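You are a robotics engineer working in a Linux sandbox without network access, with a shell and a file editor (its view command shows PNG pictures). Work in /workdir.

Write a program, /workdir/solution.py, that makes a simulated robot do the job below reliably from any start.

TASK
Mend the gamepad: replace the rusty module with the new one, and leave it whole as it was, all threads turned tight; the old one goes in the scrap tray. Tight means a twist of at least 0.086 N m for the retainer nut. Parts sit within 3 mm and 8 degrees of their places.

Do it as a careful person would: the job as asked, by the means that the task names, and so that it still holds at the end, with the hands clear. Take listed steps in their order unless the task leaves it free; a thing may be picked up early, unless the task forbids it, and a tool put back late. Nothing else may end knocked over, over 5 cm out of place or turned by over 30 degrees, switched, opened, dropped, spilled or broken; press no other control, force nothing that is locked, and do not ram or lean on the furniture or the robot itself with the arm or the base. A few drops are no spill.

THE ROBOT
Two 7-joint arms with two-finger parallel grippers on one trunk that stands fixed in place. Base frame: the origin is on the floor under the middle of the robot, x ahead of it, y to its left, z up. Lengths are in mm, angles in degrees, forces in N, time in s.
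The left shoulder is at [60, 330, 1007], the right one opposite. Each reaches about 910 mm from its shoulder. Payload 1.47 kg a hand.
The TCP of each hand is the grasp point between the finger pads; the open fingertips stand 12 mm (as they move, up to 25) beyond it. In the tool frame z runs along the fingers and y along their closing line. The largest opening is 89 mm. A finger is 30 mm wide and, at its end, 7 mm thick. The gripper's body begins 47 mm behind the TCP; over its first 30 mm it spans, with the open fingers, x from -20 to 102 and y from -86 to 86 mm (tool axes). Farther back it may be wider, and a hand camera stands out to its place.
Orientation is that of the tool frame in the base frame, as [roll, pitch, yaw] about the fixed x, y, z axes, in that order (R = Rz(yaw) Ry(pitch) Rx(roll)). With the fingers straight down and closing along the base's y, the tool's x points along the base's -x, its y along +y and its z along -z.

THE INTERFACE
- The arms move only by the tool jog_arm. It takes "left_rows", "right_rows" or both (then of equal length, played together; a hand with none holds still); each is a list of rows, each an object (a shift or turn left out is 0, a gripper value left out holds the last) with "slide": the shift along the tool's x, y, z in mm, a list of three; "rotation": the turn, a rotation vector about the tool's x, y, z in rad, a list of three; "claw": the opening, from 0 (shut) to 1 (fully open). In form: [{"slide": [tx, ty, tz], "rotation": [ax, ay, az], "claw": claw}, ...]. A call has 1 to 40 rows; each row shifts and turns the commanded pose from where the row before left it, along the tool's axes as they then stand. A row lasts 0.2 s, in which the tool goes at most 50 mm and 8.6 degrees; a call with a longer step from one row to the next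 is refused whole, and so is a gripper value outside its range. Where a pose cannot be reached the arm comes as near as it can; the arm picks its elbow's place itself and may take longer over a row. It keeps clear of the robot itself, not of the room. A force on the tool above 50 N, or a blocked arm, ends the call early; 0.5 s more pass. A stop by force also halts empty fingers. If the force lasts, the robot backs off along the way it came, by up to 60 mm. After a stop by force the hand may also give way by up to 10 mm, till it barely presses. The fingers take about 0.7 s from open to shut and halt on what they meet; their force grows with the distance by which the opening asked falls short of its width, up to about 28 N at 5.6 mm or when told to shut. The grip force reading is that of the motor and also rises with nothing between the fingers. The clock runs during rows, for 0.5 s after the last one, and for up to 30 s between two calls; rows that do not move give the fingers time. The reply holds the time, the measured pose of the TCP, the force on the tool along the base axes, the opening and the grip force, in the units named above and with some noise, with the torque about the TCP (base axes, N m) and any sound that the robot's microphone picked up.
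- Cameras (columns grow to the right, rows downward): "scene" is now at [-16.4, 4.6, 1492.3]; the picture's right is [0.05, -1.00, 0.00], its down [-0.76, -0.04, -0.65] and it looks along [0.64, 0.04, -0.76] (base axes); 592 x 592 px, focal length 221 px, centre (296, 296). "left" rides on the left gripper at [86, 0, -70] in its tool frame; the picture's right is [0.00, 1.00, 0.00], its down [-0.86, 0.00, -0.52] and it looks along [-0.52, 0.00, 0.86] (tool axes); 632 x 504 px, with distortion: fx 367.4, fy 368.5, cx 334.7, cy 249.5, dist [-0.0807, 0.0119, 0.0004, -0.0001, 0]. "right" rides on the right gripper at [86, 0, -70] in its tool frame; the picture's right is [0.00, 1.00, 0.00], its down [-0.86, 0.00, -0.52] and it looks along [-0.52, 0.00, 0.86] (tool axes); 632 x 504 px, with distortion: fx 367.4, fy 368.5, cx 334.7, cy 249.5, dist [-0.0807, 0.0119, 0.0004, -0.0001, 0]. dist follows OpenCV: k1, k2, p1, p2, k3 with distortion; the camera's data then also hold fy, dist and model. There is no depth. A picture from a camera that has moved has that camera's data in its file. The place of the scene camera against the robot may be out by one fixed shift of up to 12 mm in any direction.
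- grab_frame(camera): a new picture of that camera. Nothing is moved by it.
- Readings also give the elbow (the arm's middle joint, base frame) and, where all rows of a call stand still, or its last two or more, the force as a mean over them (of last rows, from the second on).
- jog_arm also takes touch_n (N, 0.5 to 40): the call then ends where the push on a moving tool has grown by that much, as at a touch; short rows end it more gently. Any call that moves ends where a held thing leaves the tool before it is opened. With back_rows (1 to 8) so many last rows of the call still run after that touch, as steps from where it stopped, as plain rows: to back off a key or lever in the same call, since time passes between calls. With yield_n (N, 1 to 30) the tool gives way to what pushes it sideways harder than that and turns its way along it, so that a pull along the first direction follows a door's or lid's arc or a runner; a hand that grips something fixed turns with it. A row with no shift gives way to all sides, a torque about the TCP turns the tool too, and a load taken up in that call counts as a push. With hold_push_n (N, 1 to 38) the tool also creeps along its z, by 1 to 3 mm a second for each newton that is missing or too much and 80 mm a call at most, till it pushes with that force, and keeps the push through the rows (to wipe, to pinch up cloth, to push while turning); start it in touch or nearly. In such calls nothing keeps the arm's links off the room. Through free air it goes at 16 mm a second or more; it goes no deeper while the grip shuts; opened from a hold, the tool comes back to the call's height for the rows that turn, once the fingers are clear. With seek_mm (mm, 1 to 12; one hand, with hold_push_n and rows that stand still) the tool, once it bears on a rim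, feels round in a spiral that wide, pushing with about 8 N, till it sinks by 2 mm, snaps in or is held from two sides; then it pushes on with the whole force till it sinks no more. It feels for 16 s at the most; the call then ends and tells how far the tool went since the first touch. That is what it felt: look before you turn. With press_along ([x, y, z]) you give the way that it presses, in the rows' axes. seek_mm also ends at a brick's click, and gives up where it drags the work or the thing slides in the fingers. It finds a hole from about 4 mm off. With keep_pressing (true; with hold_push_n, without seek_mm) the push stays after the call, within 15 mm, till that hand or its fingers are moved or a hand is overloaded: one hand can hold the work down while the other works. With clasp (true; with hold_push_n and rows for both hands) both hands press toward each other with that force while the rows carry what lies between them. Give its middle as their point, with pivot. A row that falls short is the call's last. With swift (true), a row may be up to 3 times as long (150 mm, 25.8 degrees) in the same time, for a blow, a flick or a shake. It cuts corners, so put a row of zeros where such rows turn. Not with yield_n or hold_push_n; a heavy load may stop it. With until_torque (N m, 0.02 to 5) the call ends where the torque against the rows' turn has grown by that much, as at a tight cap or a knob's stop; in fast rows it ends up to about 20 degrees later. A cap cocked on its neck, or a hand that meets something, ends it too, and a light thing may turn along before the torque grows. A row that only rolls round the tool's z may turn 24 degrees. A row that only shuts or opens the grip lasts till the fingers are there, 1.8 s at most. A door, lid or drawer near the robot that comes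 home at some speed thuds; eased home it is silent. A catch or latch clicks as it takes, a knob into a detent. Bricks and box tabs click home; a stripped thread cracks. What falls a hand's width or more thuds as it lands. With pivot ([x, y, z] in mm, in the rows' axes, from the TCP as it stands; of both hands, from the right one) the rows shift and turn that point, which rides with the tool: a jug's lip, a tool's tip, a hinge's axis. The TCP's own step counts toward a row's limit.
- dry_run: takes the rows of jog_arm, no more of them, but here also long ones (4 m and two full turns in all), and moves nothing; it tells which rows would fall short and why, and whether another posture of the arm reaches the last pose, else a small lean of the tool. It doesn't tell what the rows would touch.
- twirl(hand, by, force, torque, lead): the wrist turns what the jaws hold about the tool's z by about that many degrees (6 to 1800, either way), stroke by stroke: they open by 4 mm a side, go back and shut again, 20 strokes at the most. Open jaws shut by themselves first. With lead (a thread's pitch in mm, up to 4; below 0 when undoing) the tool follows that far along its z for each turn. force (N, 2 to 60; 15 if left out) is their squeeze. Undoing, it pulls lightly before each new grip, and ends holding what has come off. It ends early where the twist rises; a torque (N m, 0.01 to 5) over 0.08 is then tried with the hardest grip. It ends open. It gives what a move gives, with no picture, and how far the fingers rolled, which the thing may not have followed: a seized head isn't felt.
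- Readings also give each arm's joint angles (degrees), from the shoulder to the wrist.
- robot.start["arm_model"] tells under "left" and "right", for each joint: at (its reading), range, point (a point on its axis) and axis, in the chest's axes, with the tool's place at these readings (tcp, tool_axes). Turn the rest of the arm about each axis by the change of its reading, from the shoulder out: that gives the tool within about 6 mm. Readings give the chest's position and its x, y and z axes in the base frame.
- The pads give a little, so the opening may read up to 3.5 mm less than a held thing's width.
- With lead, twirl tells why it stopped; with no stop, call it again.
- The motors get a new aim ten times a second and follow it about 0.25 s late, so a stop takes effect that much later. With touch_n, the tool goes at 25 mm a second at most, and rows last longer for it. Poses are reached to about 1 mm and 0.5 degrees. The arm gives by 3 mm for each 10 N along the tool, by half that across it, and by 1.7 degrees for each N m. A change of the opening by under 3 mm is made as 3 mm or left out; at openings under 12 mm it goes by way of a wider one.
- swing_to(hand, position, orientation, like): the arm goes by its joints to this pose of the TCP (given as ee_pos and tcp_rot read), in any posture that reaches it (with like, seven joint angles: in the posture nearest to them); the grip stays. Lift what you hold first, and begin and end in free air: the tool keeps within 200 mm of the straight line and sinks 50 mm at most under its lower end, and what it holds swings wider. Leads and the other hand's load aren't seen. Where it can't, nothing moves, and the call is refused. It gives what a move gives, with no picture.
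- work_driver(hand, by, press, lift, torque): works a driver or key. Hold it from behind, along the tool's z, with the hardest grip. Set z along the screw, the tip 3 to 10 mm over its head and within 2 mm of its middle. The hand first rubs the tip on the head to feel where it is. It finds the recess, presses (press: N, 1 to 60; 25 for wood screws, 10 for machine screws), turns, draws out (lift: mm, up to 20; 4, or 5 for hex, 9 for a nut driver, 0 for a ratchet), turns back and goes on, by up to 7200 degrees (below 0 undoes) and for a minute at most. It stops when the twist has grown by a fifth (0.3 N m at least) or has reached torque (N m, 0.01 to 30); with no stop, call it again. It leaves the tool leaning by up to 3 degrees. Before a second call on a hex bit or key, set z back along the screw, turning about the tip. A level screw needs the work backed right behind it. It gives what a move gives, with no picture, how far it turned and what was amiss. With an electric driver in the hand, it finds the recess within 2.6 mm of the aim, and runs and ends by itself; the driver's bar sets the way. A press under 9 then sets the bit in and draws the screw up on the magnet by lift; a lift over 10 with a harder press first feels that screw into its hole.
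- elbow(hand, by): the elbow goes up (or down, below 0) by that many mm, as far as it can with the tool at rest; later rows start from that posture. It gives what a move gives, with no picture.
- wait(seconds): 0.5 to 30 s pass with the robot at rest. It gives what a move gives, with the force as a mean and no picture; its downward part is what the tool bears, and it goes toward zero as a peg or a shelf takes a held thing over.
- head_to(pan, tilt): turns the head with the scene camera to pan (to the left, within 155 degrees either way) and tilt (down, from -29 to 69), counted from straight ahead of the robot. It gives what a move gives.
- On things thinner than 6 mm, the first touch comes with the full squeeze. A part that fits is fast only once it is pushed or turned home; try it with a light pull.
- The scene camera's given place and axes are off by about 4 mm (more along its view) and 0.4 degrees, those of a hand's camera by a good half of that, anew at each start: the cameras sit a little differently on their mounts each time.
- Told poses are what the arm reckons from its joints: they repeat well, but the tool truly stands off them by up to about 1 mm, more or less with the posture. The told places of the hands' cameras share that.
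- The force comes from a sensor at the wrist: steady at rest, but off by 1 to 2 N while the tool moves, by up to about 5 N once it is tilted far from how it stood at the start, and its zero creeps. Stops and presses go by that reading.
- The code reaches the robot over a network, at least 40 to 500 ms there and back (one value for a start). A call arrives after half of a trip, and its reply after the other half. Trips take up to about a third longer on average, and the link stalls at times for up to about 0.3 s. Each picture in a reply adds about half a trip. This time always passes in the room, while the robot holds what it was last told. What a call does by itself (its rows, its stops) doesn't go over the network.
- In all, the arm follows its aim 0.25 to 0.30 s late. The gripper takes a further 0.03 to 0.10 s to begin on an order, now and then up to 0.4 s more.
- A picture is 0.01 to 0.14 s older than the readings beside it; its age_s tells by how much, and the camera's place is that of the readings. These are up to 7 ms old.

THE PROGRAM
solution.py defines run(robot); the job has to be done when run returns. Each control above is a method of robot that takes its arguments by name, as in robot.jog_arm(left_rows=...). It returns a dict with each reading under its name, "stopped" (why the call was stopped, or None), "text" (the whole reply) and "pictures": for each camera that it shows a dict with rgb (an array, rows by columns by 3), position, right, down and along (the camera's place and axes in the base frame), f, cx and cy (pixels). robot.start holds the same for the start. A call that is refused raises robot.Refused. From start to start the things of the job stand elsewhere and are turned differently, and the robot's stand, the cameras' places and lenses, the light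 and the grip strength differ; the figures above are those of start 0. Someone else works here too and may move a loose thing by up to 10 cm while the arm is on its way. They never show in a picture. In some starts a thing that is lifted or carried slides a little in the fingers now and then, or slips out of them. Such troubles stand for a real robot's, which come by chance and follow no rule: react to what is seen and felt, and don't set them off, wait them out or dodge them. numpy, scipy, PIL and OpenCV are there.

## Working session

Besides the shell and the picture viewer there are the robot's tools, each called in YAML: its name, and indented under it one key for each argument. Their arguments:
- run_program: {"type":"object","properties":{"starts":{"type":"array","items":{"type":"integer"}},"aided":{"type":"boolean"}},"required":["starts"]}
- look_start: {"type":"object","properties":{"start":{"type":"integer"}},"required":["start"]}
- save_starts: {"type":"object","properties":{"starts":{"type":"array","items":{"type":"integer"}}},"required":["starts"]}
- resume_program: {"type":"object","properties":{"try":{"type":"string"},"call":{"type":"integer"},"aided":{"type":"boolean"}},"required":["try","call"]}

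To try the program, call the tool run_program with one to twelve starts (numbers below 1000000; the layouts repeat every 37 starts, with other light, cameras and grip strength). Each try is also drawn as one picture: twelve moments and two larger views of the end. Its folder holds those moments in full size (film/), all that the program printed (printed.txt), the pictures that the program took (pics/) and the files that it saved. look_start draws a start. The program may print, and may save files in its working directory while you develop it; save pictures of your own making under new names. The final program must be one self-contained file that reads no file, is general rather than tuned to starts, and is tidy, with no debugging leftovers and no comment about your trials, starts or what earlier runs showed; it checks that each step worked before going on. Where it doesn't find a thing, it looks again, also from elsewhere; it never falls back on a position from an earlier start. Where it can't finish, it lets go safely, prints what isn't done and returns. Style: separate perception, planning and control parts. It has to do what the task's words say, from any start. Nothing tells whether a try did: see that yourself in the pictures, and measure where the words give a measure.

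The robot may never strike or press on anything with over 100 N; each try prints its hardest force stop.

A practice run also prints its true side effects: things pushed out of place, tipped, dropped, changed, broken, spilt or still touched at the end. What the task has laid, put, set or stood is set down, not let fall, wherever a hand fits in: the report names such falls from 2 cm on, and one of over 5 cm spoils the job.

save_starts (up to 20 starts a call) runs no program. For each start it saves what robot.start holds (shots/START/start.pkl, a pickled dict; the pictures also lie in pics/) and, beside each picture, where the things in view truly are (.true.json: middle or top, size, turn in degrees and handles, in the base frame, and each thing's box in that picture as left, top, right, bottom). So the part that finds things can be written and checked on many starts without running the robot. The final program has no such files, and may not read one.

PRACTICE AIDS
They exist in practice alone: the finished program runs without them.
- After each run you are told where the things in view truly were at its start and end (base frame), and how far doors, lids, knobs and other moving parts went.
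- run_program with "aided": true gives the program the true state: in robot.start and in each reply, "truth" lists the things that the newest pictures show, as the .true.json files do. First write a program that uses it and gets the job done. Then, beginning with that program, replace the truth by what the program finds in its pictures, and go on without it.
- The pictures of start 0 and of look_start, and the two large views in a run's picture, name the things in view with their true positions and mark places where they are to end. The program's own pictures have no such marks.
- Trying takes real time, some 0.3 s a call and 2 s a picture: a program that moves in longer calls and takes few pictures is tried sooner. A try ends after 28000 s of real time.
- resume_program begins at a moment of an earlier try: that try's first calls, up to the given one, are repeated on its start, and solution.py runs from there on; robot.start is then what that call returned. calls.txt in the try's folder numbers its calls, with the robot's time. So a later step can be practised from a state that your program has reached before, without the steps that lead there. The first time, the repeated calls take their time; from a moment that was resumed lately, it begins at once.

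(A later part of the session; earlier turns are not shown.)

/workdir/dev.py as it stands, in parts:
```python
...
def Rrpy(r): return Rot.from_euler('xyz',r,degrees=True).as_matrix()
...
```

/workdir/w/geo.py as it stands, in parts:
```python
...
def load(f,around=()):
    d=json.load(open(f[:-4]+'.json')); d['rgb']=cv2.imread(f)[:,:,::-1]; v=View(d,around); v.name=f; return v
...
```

View /workdir/v/a.png

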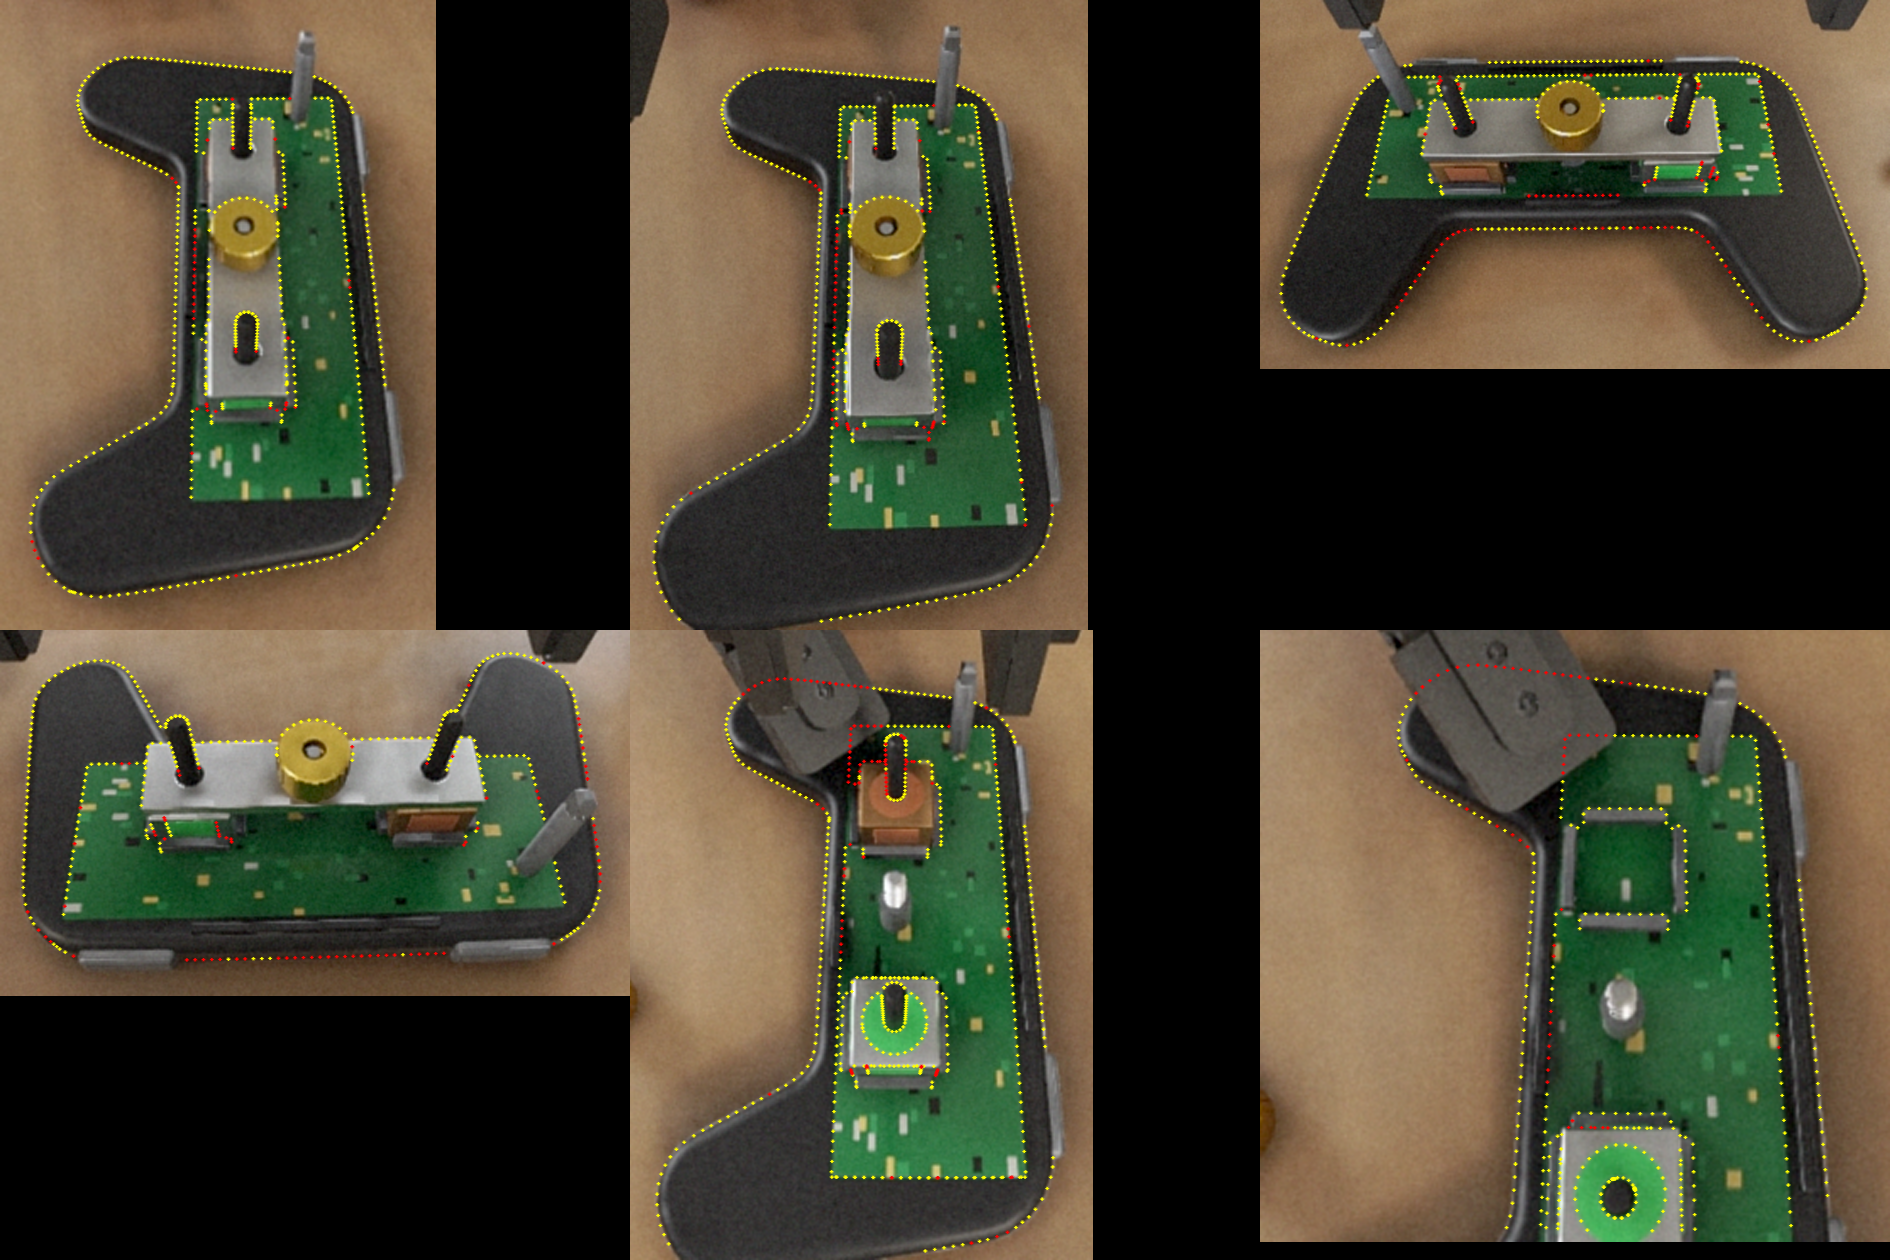

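```bash
cd /workdir && cat > w/e1.py <<'EOF'
import pickle,numpy as np,sys
sys.path.insert(0,'/workdir'); from dev import *
log,am=pickle.load(open('runs/018_start0/exp1.pkl','rb'))
np.set_printoptions(suppress=True,linewidth=200,precision=2)
aim=None
for l in log:
    if l['tag']=='photo': continue
    R=Rrpy(l['tcp_rot']); p=np.array(l['ee_pos'])
    if l['tag'] in('free','base'): aim=p.copy(); p0=p.copy(); print()
    for r in l['rows']: aim=aim+R@np.array(r.get('slide',[0,0,0]))
    print(l['tag'],l['h'][0],'aim',aim-p0,'meas',p-p0,l['tcp_rot'],'F',l['mean force'] or l['wrist_force'],np.array(l['joint angles']))
EOF
python3 w/e1.py | head -75
```

```text
free r aim [0. 0. 0.] meas [0. 0. 0.] [179.9, -0.1, -19.9] F [0.4, -0.1, 0.1] [ 55.7  36.2 -46.  102.9  31.3  54.4  16.3]
zero r aim [0. 0. 0.] meas [-1.1  0.3 -1.1] [179.9, -0.1, -20.0] F [0.01, 0.12, 0.19] [ 55.8  36.1 -45.9 103.2  31.3  54.2  16.3]
zero r aim [0. 0. 0.] meas [-1.1  0.3 -1.1] [179.9, -0.1, -20.0] F [0.0, 0.13, 0.26] [ 55.8  36.2 -45.9 103.2  31.3  54.2  16.3]
zero r aim [0. 0. 0.] meas [-1.1  0.3 -1.1] [179.9, -0.1, -20.0] F [0.01, 0.13, 0.27] [ 55.8  36.2 -45.9 103.2  31.3  54.2  16.3]
x r aim [ 0.28 -0.1   0.  ] meas [ 0.1  0.5 -0.9] [179.9, -0.1, -20.0] F [0.0, 0.0, 0.5] [ 55.6  36.3 -45.8 102.9  31.4  54.4  16.3]
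x r aim [ 0.56 -0.21  0.  ] meas [ 0.   0.5 -0.9] [179.9, -0.1, -20.0] F [-0.1, 0.1, 0.1] [ 55.6  36.3 -45.9 102.9  31.3  54.3  16.3]
x r aim [ 0.85 -0.31  0.  ] meas [ 0.   0.5 -0.9] [179.9, -0.1, -20.0] F [-0.1, -0.1, 0.4] [ 55.6  36.3 -45.9 102.9  31.3  54.3  16.3]
x r aim [ 1.13 -0.41  0.  ] meas [ 0.1 -0.7 -1. ] [179.9, -0.1, -20.0] F [-0.2, 0.0, 0.4] [ 55.5  36.3 -45.9 103.   31.3  54.3  16.2]
x r aim [ 0.85 -0.31  0.  ] meas [ 0.1 -0.5 -0.9] [179.9, -0.1, -20.0] F [0.0, 0.1, 0.4] [ 55.5  36.3 -45.9 103.   31.3  54.3  16.2]
x r aim [ 0.56 -0.21  0.  ] meas [ 0.1 -0.5 -1. ] [179.9, -0.1, -20.0] F [-0.4, -0.1, 0.4] [ 55.5  36.3 -45.9 103.   31.3  54.3  16.2]
x r aim [ 0.28 -0.1   0.  ] meas [ 0.1 -0.5 -1. ] [179.9, -0.1, -20.0] F [-0.1, 0.0, 0.3] [ 55.5  36.3 -45.9 103.   31.3  54.3  16.2]
x r aim [0. 0. 0.] meas [-1.   0.  -1.2] [179.9, -0.1, -20.0] F [0.0, -0.1, 0.5] [ 55.7  36.1 -45.9 103.2  31.3  54.2  16.3]
x r aim [ 0.94 -0.34  0.  ] meas [ 0.1  0.1 -0.8] [179.9, -0.1, -20.0] F [-0.3, 0.0, 0.1] [ 55.5  36.3 -45.8 102.9  31.3  54.4  16.3]
x r aim [ 1.88 -0.68  0.  ] meas [ 1.3 -0.8 -0.7] [179.9, -0.1, -20.0] F [-0.3, 0.0, 0.2] [ 55.3  36.4 -45.8 102.7  31.3  54.5  16.2]
x r aim [ 0.94 -0.34  0.  ] meas [ 0.2  0.3 -0.4] [179.9, -0.1, -20.0] F [0.2, 0.1, 0.2] [ 55.5  36.3 -45.8 102.9  31.3  54.4  16.4]
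x r aim [0. 0. 0.] meas [-0.9  0.1 -0.7] [179.9, -0.1, -20.0] F [0.0, 0.0, 0.2] [ 55.7  36.1 -45.9 103.2  31.2  54.2  16.4]
y r aim [-0.1  -0.28  0.  ] meas [-0.9  0.1 -0.7] [179.9, -0.1, -20.0] F [0.3, 0.0, 0.5] [ 55.7  36.1 -45.9 103.2  31.2  54.3  16.4]
y r aim [-0.21 -0.56  0.  ] meas [-0.9  0.1 -0.7] [179.9, -0.1, -20.0] F [0.0, 0.2, 0.2] [ 55.7  36.1 -45.9 103.2  31.2  54.3  16.4]
y r aim [-0.31 -0.85  0.  ] meas [-0.7 -1.1 -0.6] [179.9, -0.1, -20.0] F [0.1, 0.3, 0.5] [ 55.6  36.  -45.9 103.2  31.2  54.2  16.3]
y r aim [-0.21 -0.56  0.  ] meas [-0.7 -1.  -0.6] [179.9, -0.1, -20.0] F [0.3, 0.2, 0.4] [ 55.6  36.1 -45.9 103.2  31.2  54.2  16.3]
y r aim [-0.1  -0.28  0.  ] meas [-0.9  0.2 -0.6] [179.9, -0.1, -20.0] F [0.4, 0.2, 0.3] [ 55.7  36.1 -45.8 103.1  31.2  54.3  16.4]
y r aim [0. 0. 0.] meas [-0.9  0.1 -0.6] [179.9, -0.1, -20.0] F [0.4, 0.2, 0.1] [ 55.6  36.1 -45.8 103.2  31.2  54.3  16.4]
z r aim [ 0.   -0.01 -4.  ] meas [-0.7  0.3 -5. ] [179.9, -0.1, -20.0] F [-0.1, -0.1, 0.5] [ 55.4  36.5 -45.4 103.2  31.5  53.8  16.2]
z r aim [ 0.01 -0.02 -8.  ] meas [-0.5  0.3 -8.9] [179.9, -0.1, -20.0] F [0.0, -0.1, 0.4] [ 55.2  36.9 -45.1 103.3  31.8  53.4  16.1]
z r aim [  0.01  -0.03 -12.  ] meas [ -0.5   0.  -13. ] [179.9, -0.1, -20.0] F [0.1, 0.1, 0.3] [ 54.9  37.2 -44.8 103.4  32.1  53.   15.9]
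z r aim [  0.02  -0.04 -16.  ] meas [ -0.6   0.1 -16.4] [179.9, -0.1, -20.0] F [0.1, 0.2, 0.3] [ 54.7  37.5 -44.5 103.5  32.3  52.6  15.7]
z r aim [  0.02  -0.04 -20.  ] meas [ -0.4   0.5 -20.9] [179.9, -0.1, -20.0] F [-0.3, 0.1, 0.2] [ 54.5  38.  -44.1 103.6  32.7  52.1  15.5]
z r aim [  0.03  -0.05 -24.  ] meas [ -0.4   0.6 -24.1] [179.9, -0.1, -20.0] F [-0.2, 0.2, 0.3] [ 54.3  38.3 -43.8 103.6  32.9  51.7  15.4]
zslow r aim [  0.03  -0.06 -28.  ] meas [ -0.6   0.6 -28.3] [179.9, -0.1, -20.0] F [0.0, 0.2, 0.4] [ 54.1  38.6 -43.5 103.7  33.2  51.2  15.2]
zslow r aim [  0.03  -0.07 -32.  ] meas [ -0.9   0.2 -32.8] [179.9, -0.1, -20.0] F [0.1, 0.1, 0.3] [ 53.8  39.  -43.1 103.8  33.6  50.8  15. ]
zslow r aim [  0.04  -0.08 -36.  ] meas [ -0.4   0.3 -36.2] [179.9, -0.1, -20.0] F [-0.1, 0.1, 0.3] [ 53.7  39.3 -42.8 103.9  33.8  50.4  14.9]

base r aim [0. 0. 0.] meas [0. 0. 0.] [180.0, 0.1, -20.0] F [-0.13, 0.01, 0.06] [ 59.   38.5 -40.7 110.2  35.4  44.6  18.2]
press r aim [ 0.  0. -3.] meas [-0.2 -0.1  0. ] [180.0, 0.0, -20.0] F [-2.75, -0.76, 6.32] [ 59.   38.4 -40.6 110.3  35.4  44.5  18.2]
press r aim [-0.01  0.   -7.  ] meas [-0.2 -0.1  0. ] [180.0, 0.1, -20.0] F [-6.97, -1.93, 14.52] [ 58.9  38.5 -40.6 110.2  35.4  44.5  18.2]
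press r aim [ -2.     0.02 -12.  ] meas [-0.3 -0.1  0. ] [-179.8, 0.0, -20.0] F [-7.45, -2.57, 22.83] [ 58.9  38.4 -40.5 110.4  35.5  44.3  18.1]
press r aim [ -5.     0.02 -12.01] meas [-0.3 -0.2  0. ] [-179.6, -0.1, -20.0] F [-0.44, -2.57, 19.97] [ 58.9  38.2 -40.4 110.6  35.6  43.9  18. ]
press r aim [ -5.    -2.98 -12.04] meas [-0.4 -0.3  0. ] [-179.4, -0.2, -20.0] F [0.15, 1.0, 19.37] [ 58.8  38.  -40.3 110.8  35.8  43.7  17.8]
press r aim [ -5.     1.02 -12.02] meas [-0.3 -0.2  0. ] [-179.7, -0.1, -20.0] F [-0.35, -3.7, 20.04] [ 58.9  38.2 -40.4 110.6  35.5  44.   18.1]
press r aim [ -4.98   1.04 -17.02] meas [-0.3 -0.2 -0.1] [-179.7, -0.1, -20.0] F [-5.63, -5.24, 30.3] [ 58.8  38.3 -40.3 110.5  35.5  44.   18.1]
press r aim [ -1.98   1.04 -17.02] meas [-0.3 -0.1 -0.1] [-179.7, 0.0, -20.0] F [-12.2, -6.35, 33.45] [ 58.7  38.3 -40.3 110.4  35.4  44.2  18.2]
press r aim [-0.   -0.02 -0.02] meas [-0.8  0.6  0. ] [-179.8, 0.0, -20.0] F [0.07, -0.15, 1.0] [ 58.8  38.1 -40.1 110.6  35.   44.1  18.5]

base r aim [0. 0. 0.] meas [0. 0. 0.] [-179.8, 0.3, -89.9] F [-0.45, 0.24, 1.26] [ 37.9  64.8 -47.2  67.1  46.8  66.3  80.1]
press r aim [ 0.01  0.01 -3.  ] meas [0.1 0.  0. ] [-179.8, 0.2, -89.9] F [-2.55, 0.1, 5.33] [ 38.   64.8 -47.2  67.1  46.8  66.3  80.2]
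press r aim [ 0.02  0.02 -7.  ] meas [ 0.1  0.1 -0.1] [-179.8, 0.1, -89.9] F [-6.28, -0.15, 11.34] [ 37.9  64.9 -47.2  66.9  46.7  66.3  80.4]
press r aim [ -1.93   0.02 -12.02] meas [ 0.   0.1 -0.1] [-179.5, 0.1, -89.9] F [-5.18, -0.03, 17.21] [ 38.2  64.7 -47.2  67.6  46.8  65.7  80.2]
press r aim [ -4.93   0.02 -12.07] meas [-0.2  0.1 -0.1] [-179.0, 0.1, -89.9] F [2.44, 0.55, 14.02] [ 38.7  64.3 -47.3  68.5  46.9  64.9  79.9]
press r aim [ -4.92  -2.98 -12.08] meas [-0.2  0.  -0.1] [-179.0, 0.2, -89.8] F [2.34, 3.27, 13.88] [ 38.6  64.2 -47.2  68.5  46.9  64.9  79.7]
press r aim [ -4.93   1.02 -12.07] meas [-0.2  0.1 -0.1] [-179.1, 0.1, -89.8] F [2.36, -0.57, 14.03] [ 38.6  64.3 -47.2  68.5  46.7  64.9  79.9]
press r aim [ -4.86   1.03 -17.07] meas [-0.2  0.1 -0.1] [-179.1, 0.1, -89.8] F [-2.25, -1.07, 21.6] [ 38.5  64.4 -47.2  68.3  46.7  65.   79.9]
press r aim [ -1.86   1.04 -17.05] meas [ 0.   0.1 -0.1] [-179.6, 0.0, -89.8] F [-10.15, -2.0, 24.7] [ 38.   64.8 -47.   67.1  46.4  65.9  80.3]
press r aim [ 0.15  0.01 -0.05] meas [0.1 0.  0. ] [-180.0, 0.1, -89.9] F [0.05, 0.4, 0.95] [ 37.6  64.7 -46.7  66.8  46.1  66.3  80.6]

base r aim [0. 0. 0.] meas [0. 0. 0.] [180.0, 0.0, 90.1] F [0.12, 0.14, 0.41] [ 63.5  26.9 -22.8 120.5  17.4  35.7 -61.4]
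press r aim [ 0.  0. -3.] meas [0.1 0.1 0. ] [180.0, 0.0, 90.1] F [-2.33, -2.03, 6.96] [ 63.4  26.9 -22.7 120.4  17.5  35.8 -61.5]
press r aim [-0.01 -0.   -7.  ] meas [0.1 0.1 0. ] [-179.9, 0.0, 90.1] F [-5.6, -4.82, 15.56] [ 63.3  27.  -22.6 120.4  17.5  35.8 -61.5]
press r aim [ -2.     0.01 -12.  ] meas [ 0.   0.1 -0.1] [179.9, -0.1, 90.1] F [-6.27, -7.28, 24.51] [ 63.4  26.9 -22.6 120.5  17.4  35.5 -61.4]
press r aim [ -5.     0.   -12.02] meas [-0.1  0.  -0.1] [179.6, -0.1, 90.1] F [-1.04, -5.75, 21.94] [ 63.6  26.7 -22.7 120.9  17.2  35.  -61.1]
press r aim [ -4.99  -3.   -12.03] meas [-0.2  0.   0. ] [179.4, -0.2, 90.1] F [0.11, -1.0, 19.91] [ 63.6  26.6 -22.6 121.1  17.2  34.7 -61.1]
press r aim [ -4.99   1.   -12.03] meas [-0.1  0.1 -0.1] [179.6, -0.1, 90.0] F [-1.21, -7.27, 22.56] [ 63.5  26.8 -22.6 120.8  17.1  35.1 -61. ]
press r aim [ -4.96   1.01 -17.03] meas [-0.1  0.1 -0.1] [179.6, -0.1, 90.0] F [-5.36, -10.75, 33.32] [ 63.4  26.8 -22.6 120.7  17.1  35.2 -61. ]
press r aim [ -1.96   1.01 -17.03] meas [ 0.1  0.1 -0.1] [-180.0, 0.0, 90.0] F [-10.45, -12.27, 35.99] [ 63.1  26.9 -22.4 120.4  17.2  35.7 -61.2]
press r aim [ 0.04  0.01 -0.03] meas [0.1 0.1 0. ] [-180.0, 0.0, 90.1] F [0.29, 0.0, 0.88] [ 62.9  26.8 -22.1 120.5  16.9  35.7 -61.1]

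base l aim [0. 0. 0.] meas [0. 0. 0.] [130.0, -0.2, 70.0] F [-0.94, -0.63, 0.35] [ 174.4  -67.8 -117.3  108.5 -134.3   58.5 -163.6]
press l aim [ 0.02  0.   -3.  ] meas [ 0.   0.  -0.1] [129.7, -0.2, 70.1] F [-0.93, 0.94, 4.85] [ 174.5  -67.8 -117.3  108.6 -134.6   58.7 -163.3]
press l aim [ 0.05  0.01 -7.  ] meas [-0.1  0.  -0.1] [129.6, -0.2, 70.0] F [-4.01, 4.66, 11.64] [ 174.5  -67.8 -117.4  108.6 -134.8   58.7 -163.2]
press l aim [ -1.89  -0.01 -12.02] meas [-0.1  0.  -0.1] [129.3, 0.0, 69.8] F [-3.21, 6.68, 18.54] [ 174.4  -67.9 -117.5  108.8 -135.5   58.4 -162.9]
press l aim [ -4.89   0.   -12.07] meas [-0.2  0.1 -0.2] [129.0, 0.0, 69.8] F [1.85, 2.43, 16.47] [ 174.4  -67.8 -117.6  109.  -135.9   58.6 -162.4]
press l aim [ -4.89  -3.   -12.07] meas [-0.2 -0.1 -0.1] [129.1, -0.3, 70.0] F [-0.69, 8.83, 18.96] [ 174.6  -67.8 -117.6  108.8 -135.4   58.8 -162.7]
press l aim [ -4.89   1.   -12.1 ] meas [-0.2  0.1 -0.2] [128.9, 0.1, 69.9] F [2.58, 0.39, 15.63] [ 174.4  -67.8 -117.6  109.  -136.    58.6 -162.2]
press l aim [ -4.77   0.95 -17.1 ] meas [-0.3  0.1 -0.2] [128.6, 0.1, 69.9] F [0.4, 4.03, 23.69] [ 174.4  -67.8 -117.7  109.1 -136.4   58.7 -161.9]
press l aim [ -1.77   0.94 -17.05] meas [-0.3  0.  -0.2] [128.9, 0.0, 69.8] F [-4.8, 8.71, 27.36] [ 174.4  -67.8 -117.6  108.9 -136.    58.6 -162.3]
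```

```bash
cd /workdir; ls; ls src w runs; cat src/a_head.py src/b_shapes.py src/c_see.py
```

```text
__pycache__
cam.py
dev.py
kin.py
lay.py
mont.py
pics
runs
shots
solution.py
src
start0
v
w
runs:
002_start1
004_start0
005_start0
006_start0
007_start0
008_start0
009_start0
010_start0
011_start0
012_start0
013_start0
014_start0
015_start0
016_start0
017_start0
018_start0
019_start0

src:
a_head.py
b_shapes.py
c_see.py

w:
e1.py
g1.py
g2.py
g3.py
g4.py
geo.py
h0.txt
h1.txt
hands.py
hands2.py
hands3.py
ik.py
o1.py
o2.py
shell.json
sz.py
zoom.py
"""Mend the gamepad: swap its rusty stick module for the new one.

The right hand does the work and carries the camera that is used; the left hand holds the pad
down while parts are pulled off. The file has four parts: the shapes of the things, perception,
planning and control; the steps of the job follow at the end. Units are mm, degrees and N.
"""
import cv2
import numpy as np
from scipy import ndimage
from scipy.optimize import least_squares
from scipy.spatial.transform import Rotation

UP = np.array([0.0, 0.0, 1.0])


class Trouble(Exception):
    """A step did not work out and cannot be made good."""


def spin(axis, degrees):
    return Rotation.from_euler(axis, degrees, degrees=True).as_matrix()


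def frame(place=(0, 0, 0), axes=None):
    pose = np.eye(4)
    pose[:3, 3] = place
    if axes is not None:
        pose[:3, :3] = axes
    return pose


def flat(x, y, z, yaw=0.0):
    return frame((x, y, z), spin('z', yaw))


def moved(pose, shift):
    return frame(shift) @ pose


def carry(pose, points):
    return np.asarray(points, float) @ pose[:3, :3].T + pose[:3, 3]


def inverse(pose):
    return np.linalg.inv(pose)


def bearing(vector):
    return np.degrees(np.arctan2(vector[1], vector[0]))


def heading(degrees):
    return np.array([np.cos(np.radians(degrees)), np.sin(np.radians(degrees)), 0.0])


def yaw_of(pose):
    return bearing(pose[:3, 0])


def wrap(degrees, period=360.0):
    return (degrees + period / 2) % period - period / 2


def length(vector):
    return float(np.linalg.norm(vector))


def unit(vector):
    return np.asarray(vector, float) / length(vector)


def apart(a, b):
    """Distance and angle between two poses."""
    turn = Rotation.from_matrix(a[:3, :3].T @ b[:3, :3]).magnitude()
    return length(a[:3, 3] - b[:3, 3]), np.degrees(turn)


# ======================================================================================
# Shapes: each thing is a set of convex solids, with its origin in the middle of its foot
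# ======================================================================================

# Colour, and how far it swings with the light and towards white with glare.
PAINTS = {
    'wood': ((140, 100, 64), 0.25, 25), 'teal': ((35, 135, 120), 0.25, 25),
    'black': ((38, 36, 36), 0.3, 10), 'cream': ((215, 205, 180), 0.12, 8),
    'grey': ((76, 77, 82), 0.25, 12), 'board': ((32, 95, 40), 0.25, 10),
    'steel': ((170, 168, 164), 0.25, 10), 'brass': ((195, 160, 50), 0.25, 10),
    'green': ((55, 175, 70), 0.25, 10), 'rust': ((135, 70, 38), 0.3, 10),
    'red': ((160, 18, 18), 0.25, 10), 'mirror': ((115, 90, 65), 0.5, 45),
    'unsure': ((0, 0, 0), 0, 0)}
PAINT = {name: number for number, name in enumerate(PAINTS)}


def box(half_x, half_y, x=0.0, y=0.0):
    return np.array([(1, 1), (-1, 1), (-1, -1), (1, -1)]) * (half_x, half_y) + (x, y)


def disc(radius, x=0.0, y=0.0):
    angles = np.linspace(0, 2 * np.pi, 28 if radius > 5 else 16, endpoint=False)
    return radius * np.c_[np.cos(angles), np.sin(angles)] + (x, y)


def prism(outline, low, high, side, ends=None, taper=1.0, pose=np.eye(4)):
    """A convex solid over an outline that runs anticlockwise."""
    middle = outline.mean(0)
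    top = middle + (outline - middle) * taper
    ones = np.ones(len(outline))
    return (carry(pose, np.c_[outline, low * ones]), carry(pose, np.c_[top, high * ones]),
            PAINT[side], PAINT[ends or side])


def patch(outline, height, paint, pose=np.eye(4)):
    return prism(outline, height - 0.1, height + 0.05, paint, pose=pose)


class Shape:
    """Convex solids, kept as bounding planes for ray casting and as points along their edges."""

    def __init__(self, solids, spacing=1.2):
        self.solids = solids
        self.corners = np.vstack([np.vstack(solid[:2]) for solid in solids])
        self.middle = (self.corners.min(0) + self.corners.max(0)) / 2
        self.radius = np.linalg.norm(self.corners - self.middle, axis=1).max()
        planes, paints, edges, self.firsts = [], [], [], []
        for low, high, side, ends in solids:
            count, first = len(low), len(planes)
            axis = unit(np.cross(low[1] - low[0], low[2] - low[1]))
            self.firsts.append(first)
            for i in range(count):
                j = (i + 1) % count
                normal = unit(np.cross(low[j] - low[i], high[i] - low[i]))
                planes.append((*normal, normal @ low[i]))
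                edges += [(low[i], low[j], first + i, first + count),
                          (high[i], high[j], first + i, first + count + 1),
                          (low[j], high[j], first + i, first + j)]
            planes += [(*-axis, -axis @ low[0]), (*axis, axis @ high[0])]
            paints += [side] * count + [ends] * 2
        self.planes, self.paints = np.array(planes), np.array(paints)
        self.owner = np.searchsorted(self.firsts, np.arange(len(planes)), 'right') - 1
        points, tangents, faces = [], [], []
        for start, end, *pair in edges:
            count = max(1, round(length(end - start) / spacing))
            points += [start + (end - start) * (k + 0.5) / count for k in range(count)]
            tangents += [unit(end - start)] * count
            faces += [pair] * count
        self.points, self.tangents, self.faces = map(np.array, (points, tangents, faces))

    def cast(self, eye, rays):
        """Distance to, and paint of, what each unit ray meets first."""
        depth, paint = np.full(len(rays), np.inf), np.zeros(len(rays), int)
        offset = self.middle - eye
        near = np.flatnonzero(offset @ offset - (rays @ offset) ** 2 < self.radius ** 2)
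        if len(near):
            slope = self.planes[:, :3] @ rays[near].T
            slope[np.abs(slope) < 1e-9] = 1e-9
            reach = (self.planes[:, 3] - self.planes[:, :3] @ eye)[:, None] / slope
            entries = np.where(slope < 0, reach, -np.inf)
            enter = np.maximum.reduceat(entries, self.firsts)
            leave = np.minimum.reduceat(np.where(slope > 0, reach, np.inf), self.firsts)
            enter[(enter > leave) | (enter < 0)] = np.inf
            depth[near] = enter.min(0)
            met = self.owner[:, None] == enter.argmin(0)
            paint[near] = self.paints[np.where(met, entries, -np.inf).argmax(0)]
        return depth, paint

    def contour(self, eye):
        """Edge points where the outline or a change of paint may show from the eye."""
        facing = (self.planes[:, :3] @ eye > self.planes[:, 3])[self.faces]
        paints = self.paints[self.faces]
        shown = (facing[:, 0] != facing[:, 1]) | (facing[:, 0] & (paints[:, 0] != paints[:, 1]))
        return self.points[shown], self.tangents[shown]


# ======================================================================================
# Perception
# ======================================================================================

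def edge_filters():
    """For each pair of paints, the mix of colour channels that tells them apart best."""
    colours = np.array([paint[0] for paint in PAINTS.values()], float)
    spreads = [swing ** 2 * np.outer(colour, colour) + glare ** 2 + 60 * np.eye(3)
               for colour, (_, swing, glare) in zip(colours, PAINTS.values())]
    mixes, clear = np.zeros((len(colours),) * 2 + (3,)), np.zeros((len(colours),) * 2, bool)
    for a, b in np.ndindex(clear.shape):
        if a != b and PAINT['unsure'] not in (a, b):
            mix = np.linalg.solve(spreads[a] + spreads[b], colours[a] - colours[b])
            contrast = mix @ (colours[a] - colours[b])
            mixes[a, b], clear[a, b] = mix / contrast, contrast > 3
    return mixes, clear


MIXES, CLEAR = edge_filters()


class View:
    """One picture with its camera; `around` lists (shape, pose) of what else stands in it."""

    def __init__(self, picture, around=()):
        self.rgb = np.asarray(picture['rgb'], np.float32)
        axes = np.c_[picture['right'], picture['down'], picture['along']]
        self.told = frame(picture['position'], Rotation.from_matrix(axes).as_matrix())
        self.pose = self.told
        self.lens = np.array([[picture['f'], 0, picture['cx']],
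                              [0, picture.get('fy', picture['f']), picture['cy']], [0, 0, 1.0]])
        self.warp = np.array(picture.get('dist', np.zeros(5)), float)
        self.around = list(around)

    def mount(self, error):
        """Apply the camera's mounting error: a shift and a turn in its own axes."""
        self.pose = self.told @ frame(error[:3], Rotation.from_rotvec(np.radians(error[3:])).as_matrix())
        return self

    @property
    def eye(self):
        return self.pose[:3, 3]

    def project(self, points):
        local = (np.asarray(points, float) - self.eye) @ self.pose[:3, :3]
        x, y = (np.clip(local[..., k] / np.maximum(local[..., 2], 1e-3), -2, 2) for k in (0, 1))
        k1, k2, p1, p2, k3 = self.warp
        r = x * x + y * y
        gain = 1 + r * (k1 + r * (k2 + r * k3))
        bent = np.stack([x * gain + 2 * p1 * x * y + p2 * (r + 2 * x * x),
                         y * gain + 2 * p2 * x * y + p1 * (r + 2 * y * y)], -1)
        return bent * np.diag(self.lens)[:2] + self.lens[:2, 2]

    def rays(self, pixels):
        plane = cv2.undistortPoints(np.asarray(pixels, float).reshape(-1, 1, 2), self.lens, self.warp)
        rays = np.c_[plane.reshape(-1, 2), np.ones(len(plane))] @ self.pose[:3, :3].T
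        return rays / np.linalg.norm(rays, axis=1, keepdims=True)

    def holds(self, pixels, margin=4):
        size = np.array(self.rgb.shape[1::-1])
        return ((pixels > margin) & (pixels < size - 1 - margin)).all(-1)

    def sample(self, pixels, image=None):
        grid = np.asarray(pixels, np.float32).reshape(len(pixels), -1, 2)
        values = cv2.remap(self.rgb if image is None else image, grid, None, cv2.INTER_LINEAR,
                           borderMode=cv2.BORDER_REPLICATE)
        return values.reshape(pixels.shape[:-1] + values.shape[2:])

    def cast(self, things, rays):
        depth, paint = np.full(len(rays), np.inf), np.full(len(rays), PAINT['wood'])
        for shape, pose in things:
            own_depth, own_paint = shape.cast(carry(inverse(pose), self.eye), rays @ pose[:3, :3])
            nearer = own_depth < depth
            depth[nearer], paint[nearer] = own_depth[nearer], own_paint[nearer]
        return depth, paint


class Edges:
    """The edges that a shape at a pose should show in a view, and where they are really seen."""

    def __init__(self, view, shape, pose):
        self.view = view
        points, tangents = shape.contour(carry(inverse(pose), view.eye))
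        pixels = view.project(carry(pose, points))
        along = view.project(carry(pose, points + 0.2 * tangents)) - pixels
        normals = along[:, ::-1] * (1, -1) / (np.linalg.norm(along, axis=1, keepdims=True) + 1e-9)
        probes = pixels[:, None] + np.array([-2.2, -0.3, 0.3, 2.2])[:, None] * normals[:, None]
        depth, paint = view.cast(view.around + [(shape, pose)], view.rays(probes))
        depth, paint = depth.reshape(-1, 4), paint.reshape(-1, 4)
        own = np.linalg.norm(carry(pose, points) - view.eye, axis=1)
        keep = (view.holds(pixels) & CLEAR[paint[:, 2], paint[:, 1]]
                & (paint[:, 0] == paint[:, 1]) & (paint[:, 2] == paint[:, 3])
                & (depth[:, 1:3].max(1) > own - 0.6))
        self.points, self.normals = points[keep], normals[keep]
        self.mixes = MIXES[paint[keep, 2], paint[keep, 1]]

    def __len__(self):
        return len(self.points)

    def scores(self, poses, gap=2.0):
        """How well the picture shows these edges with the shape at each of the poses."""
        pixels = self.view.project(self.points @ poses[:, :3, :3].transpose(0, 2, 1) + poses[:, None, :3, 3])
        step = self.view.sample(pixels + gap * self.normals) - self.view.sample(pixels - gap * self.normals)
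        return (np.clip((step * self.mixes).sum(-1), -0.3, 0.8) * self.view.holds(pixels)).mean(1)

    def seek(self, pose, reach):
        """Look along each normal, `reach` pixels either way, for the best edge."""
        pixels = self.view.project(carry(pose, self.points))
        offsets = np.arange(-reach - 3, reach + 3.01, 0.5)
        profile = self.view.sample(pixels[:, None] + offsets[:, None] * self.normals[:, None])
        slope = ndimage.gaussian_filter1d((profile * self.mixes[:, None]).sum(-1), 1.8, order=1) * 2
        peak = (slope[:, 1:-1] >= slope[:, :-2]) & (slope[:, 1:-1] > slope[:, 2:])
        merit = peak * np.minimum(slope[:, 1:-1], 0.25) * np.exp(-(offsets[1:-1] / reach) ** 2)
        best, rows = merit.argmax(1) + 1, np.arange(len(pixels))
        before, at, after = (slope[rows, best + k] for k in (-1, 0, 1))
        fine = np.clip(0.25 * (before - after) / np.minimum(before - 2 * at + after, -1e-6), -0.5, 0.5)
        self.found = pixels + (offsets[best] + fine)[:, None] * self.normals
        self.weights = np.clip((at - 0.04) / 0.08, 0, 1) * peak[rows, best - 1]

    def misses(self, pose):
        return ((self.view.project(carry(pose, self.points)) - self.found) * self.normals).sum(1)

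    def agreeing(self, pose):
        return (np.abs(self.misses(pose)) < 1.0) & (self.weights > 0.3)


def nudged(pose, change):
    """The pose shifted by x, y, turned about the upright, then raised and tipped, as far as given."""
    x, y, yaw, z, roll, pitch = np.r_[change, np.zeros(6 - len(change))]
    turn = Rotation.from_rotvec(np.radians([roll, pitch, yaw])).as_matrix()
    return frame(pose[:3, 3] + (x, y, z), turn @ pose[:3, :3])


def refine(views, shape, pose, freedoms=3, reaches=(5, 3, 2)):
    """Fit a shape's edges in the views; gives the pose and the share of its edges that were seen."""
    for reach in reaches:
        sets = [edges for edges in (Edges(view, shape, pose) for view in views) if len(edges)]
        if sum(map(len, sets)) < 12:
            return pose, 0.0
        for edges in sets:
            edges.seek(pose, reach)

        def misses(change):
            trial = nudged(pose, change)
            return np.concatenate([edges.misses(trial) * edges.weights for edges in sets] + [0.05 * change])

        pose = nudged(pose, least_squares(misses, np.zeros(freedoms), loss='cauchy', f_scale=reach / 4).x)
    return pose, float(np.concatenate([edges.agreeing(pose) for edges in sets]).mean())


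def sweep(view, shape, pose, span, step, turns=(0,)):
    """The best-matching pose on a level grid round a guess, with its score."""
    ticks = np.arange(-np.ceil(span / step), np.ceil(span / step) + 1) * step
    shifts = np.array([(x, y, 0) for x in ticks for y in ticks])
    gap = max(2.0, 0.7 * step * view.lens[0, 0] / length(pose[:3, 3] - view.eye))
    best = pose, -1.0
    for turn in turns:
        turned = nudged(pose, [0, 0, turn])
        edges = Edges(view, shape, turned)
        if len(edges) >= 12:
            poses = np.repeat(turned[None], len(shifts), 0)
            poses[:, :3, 3] += shifts
            scores = edges.scores(poses, gap)
            if scores.max() > best[1]:
                best = poses[scores.argmax()], scores.max()
    return best
```

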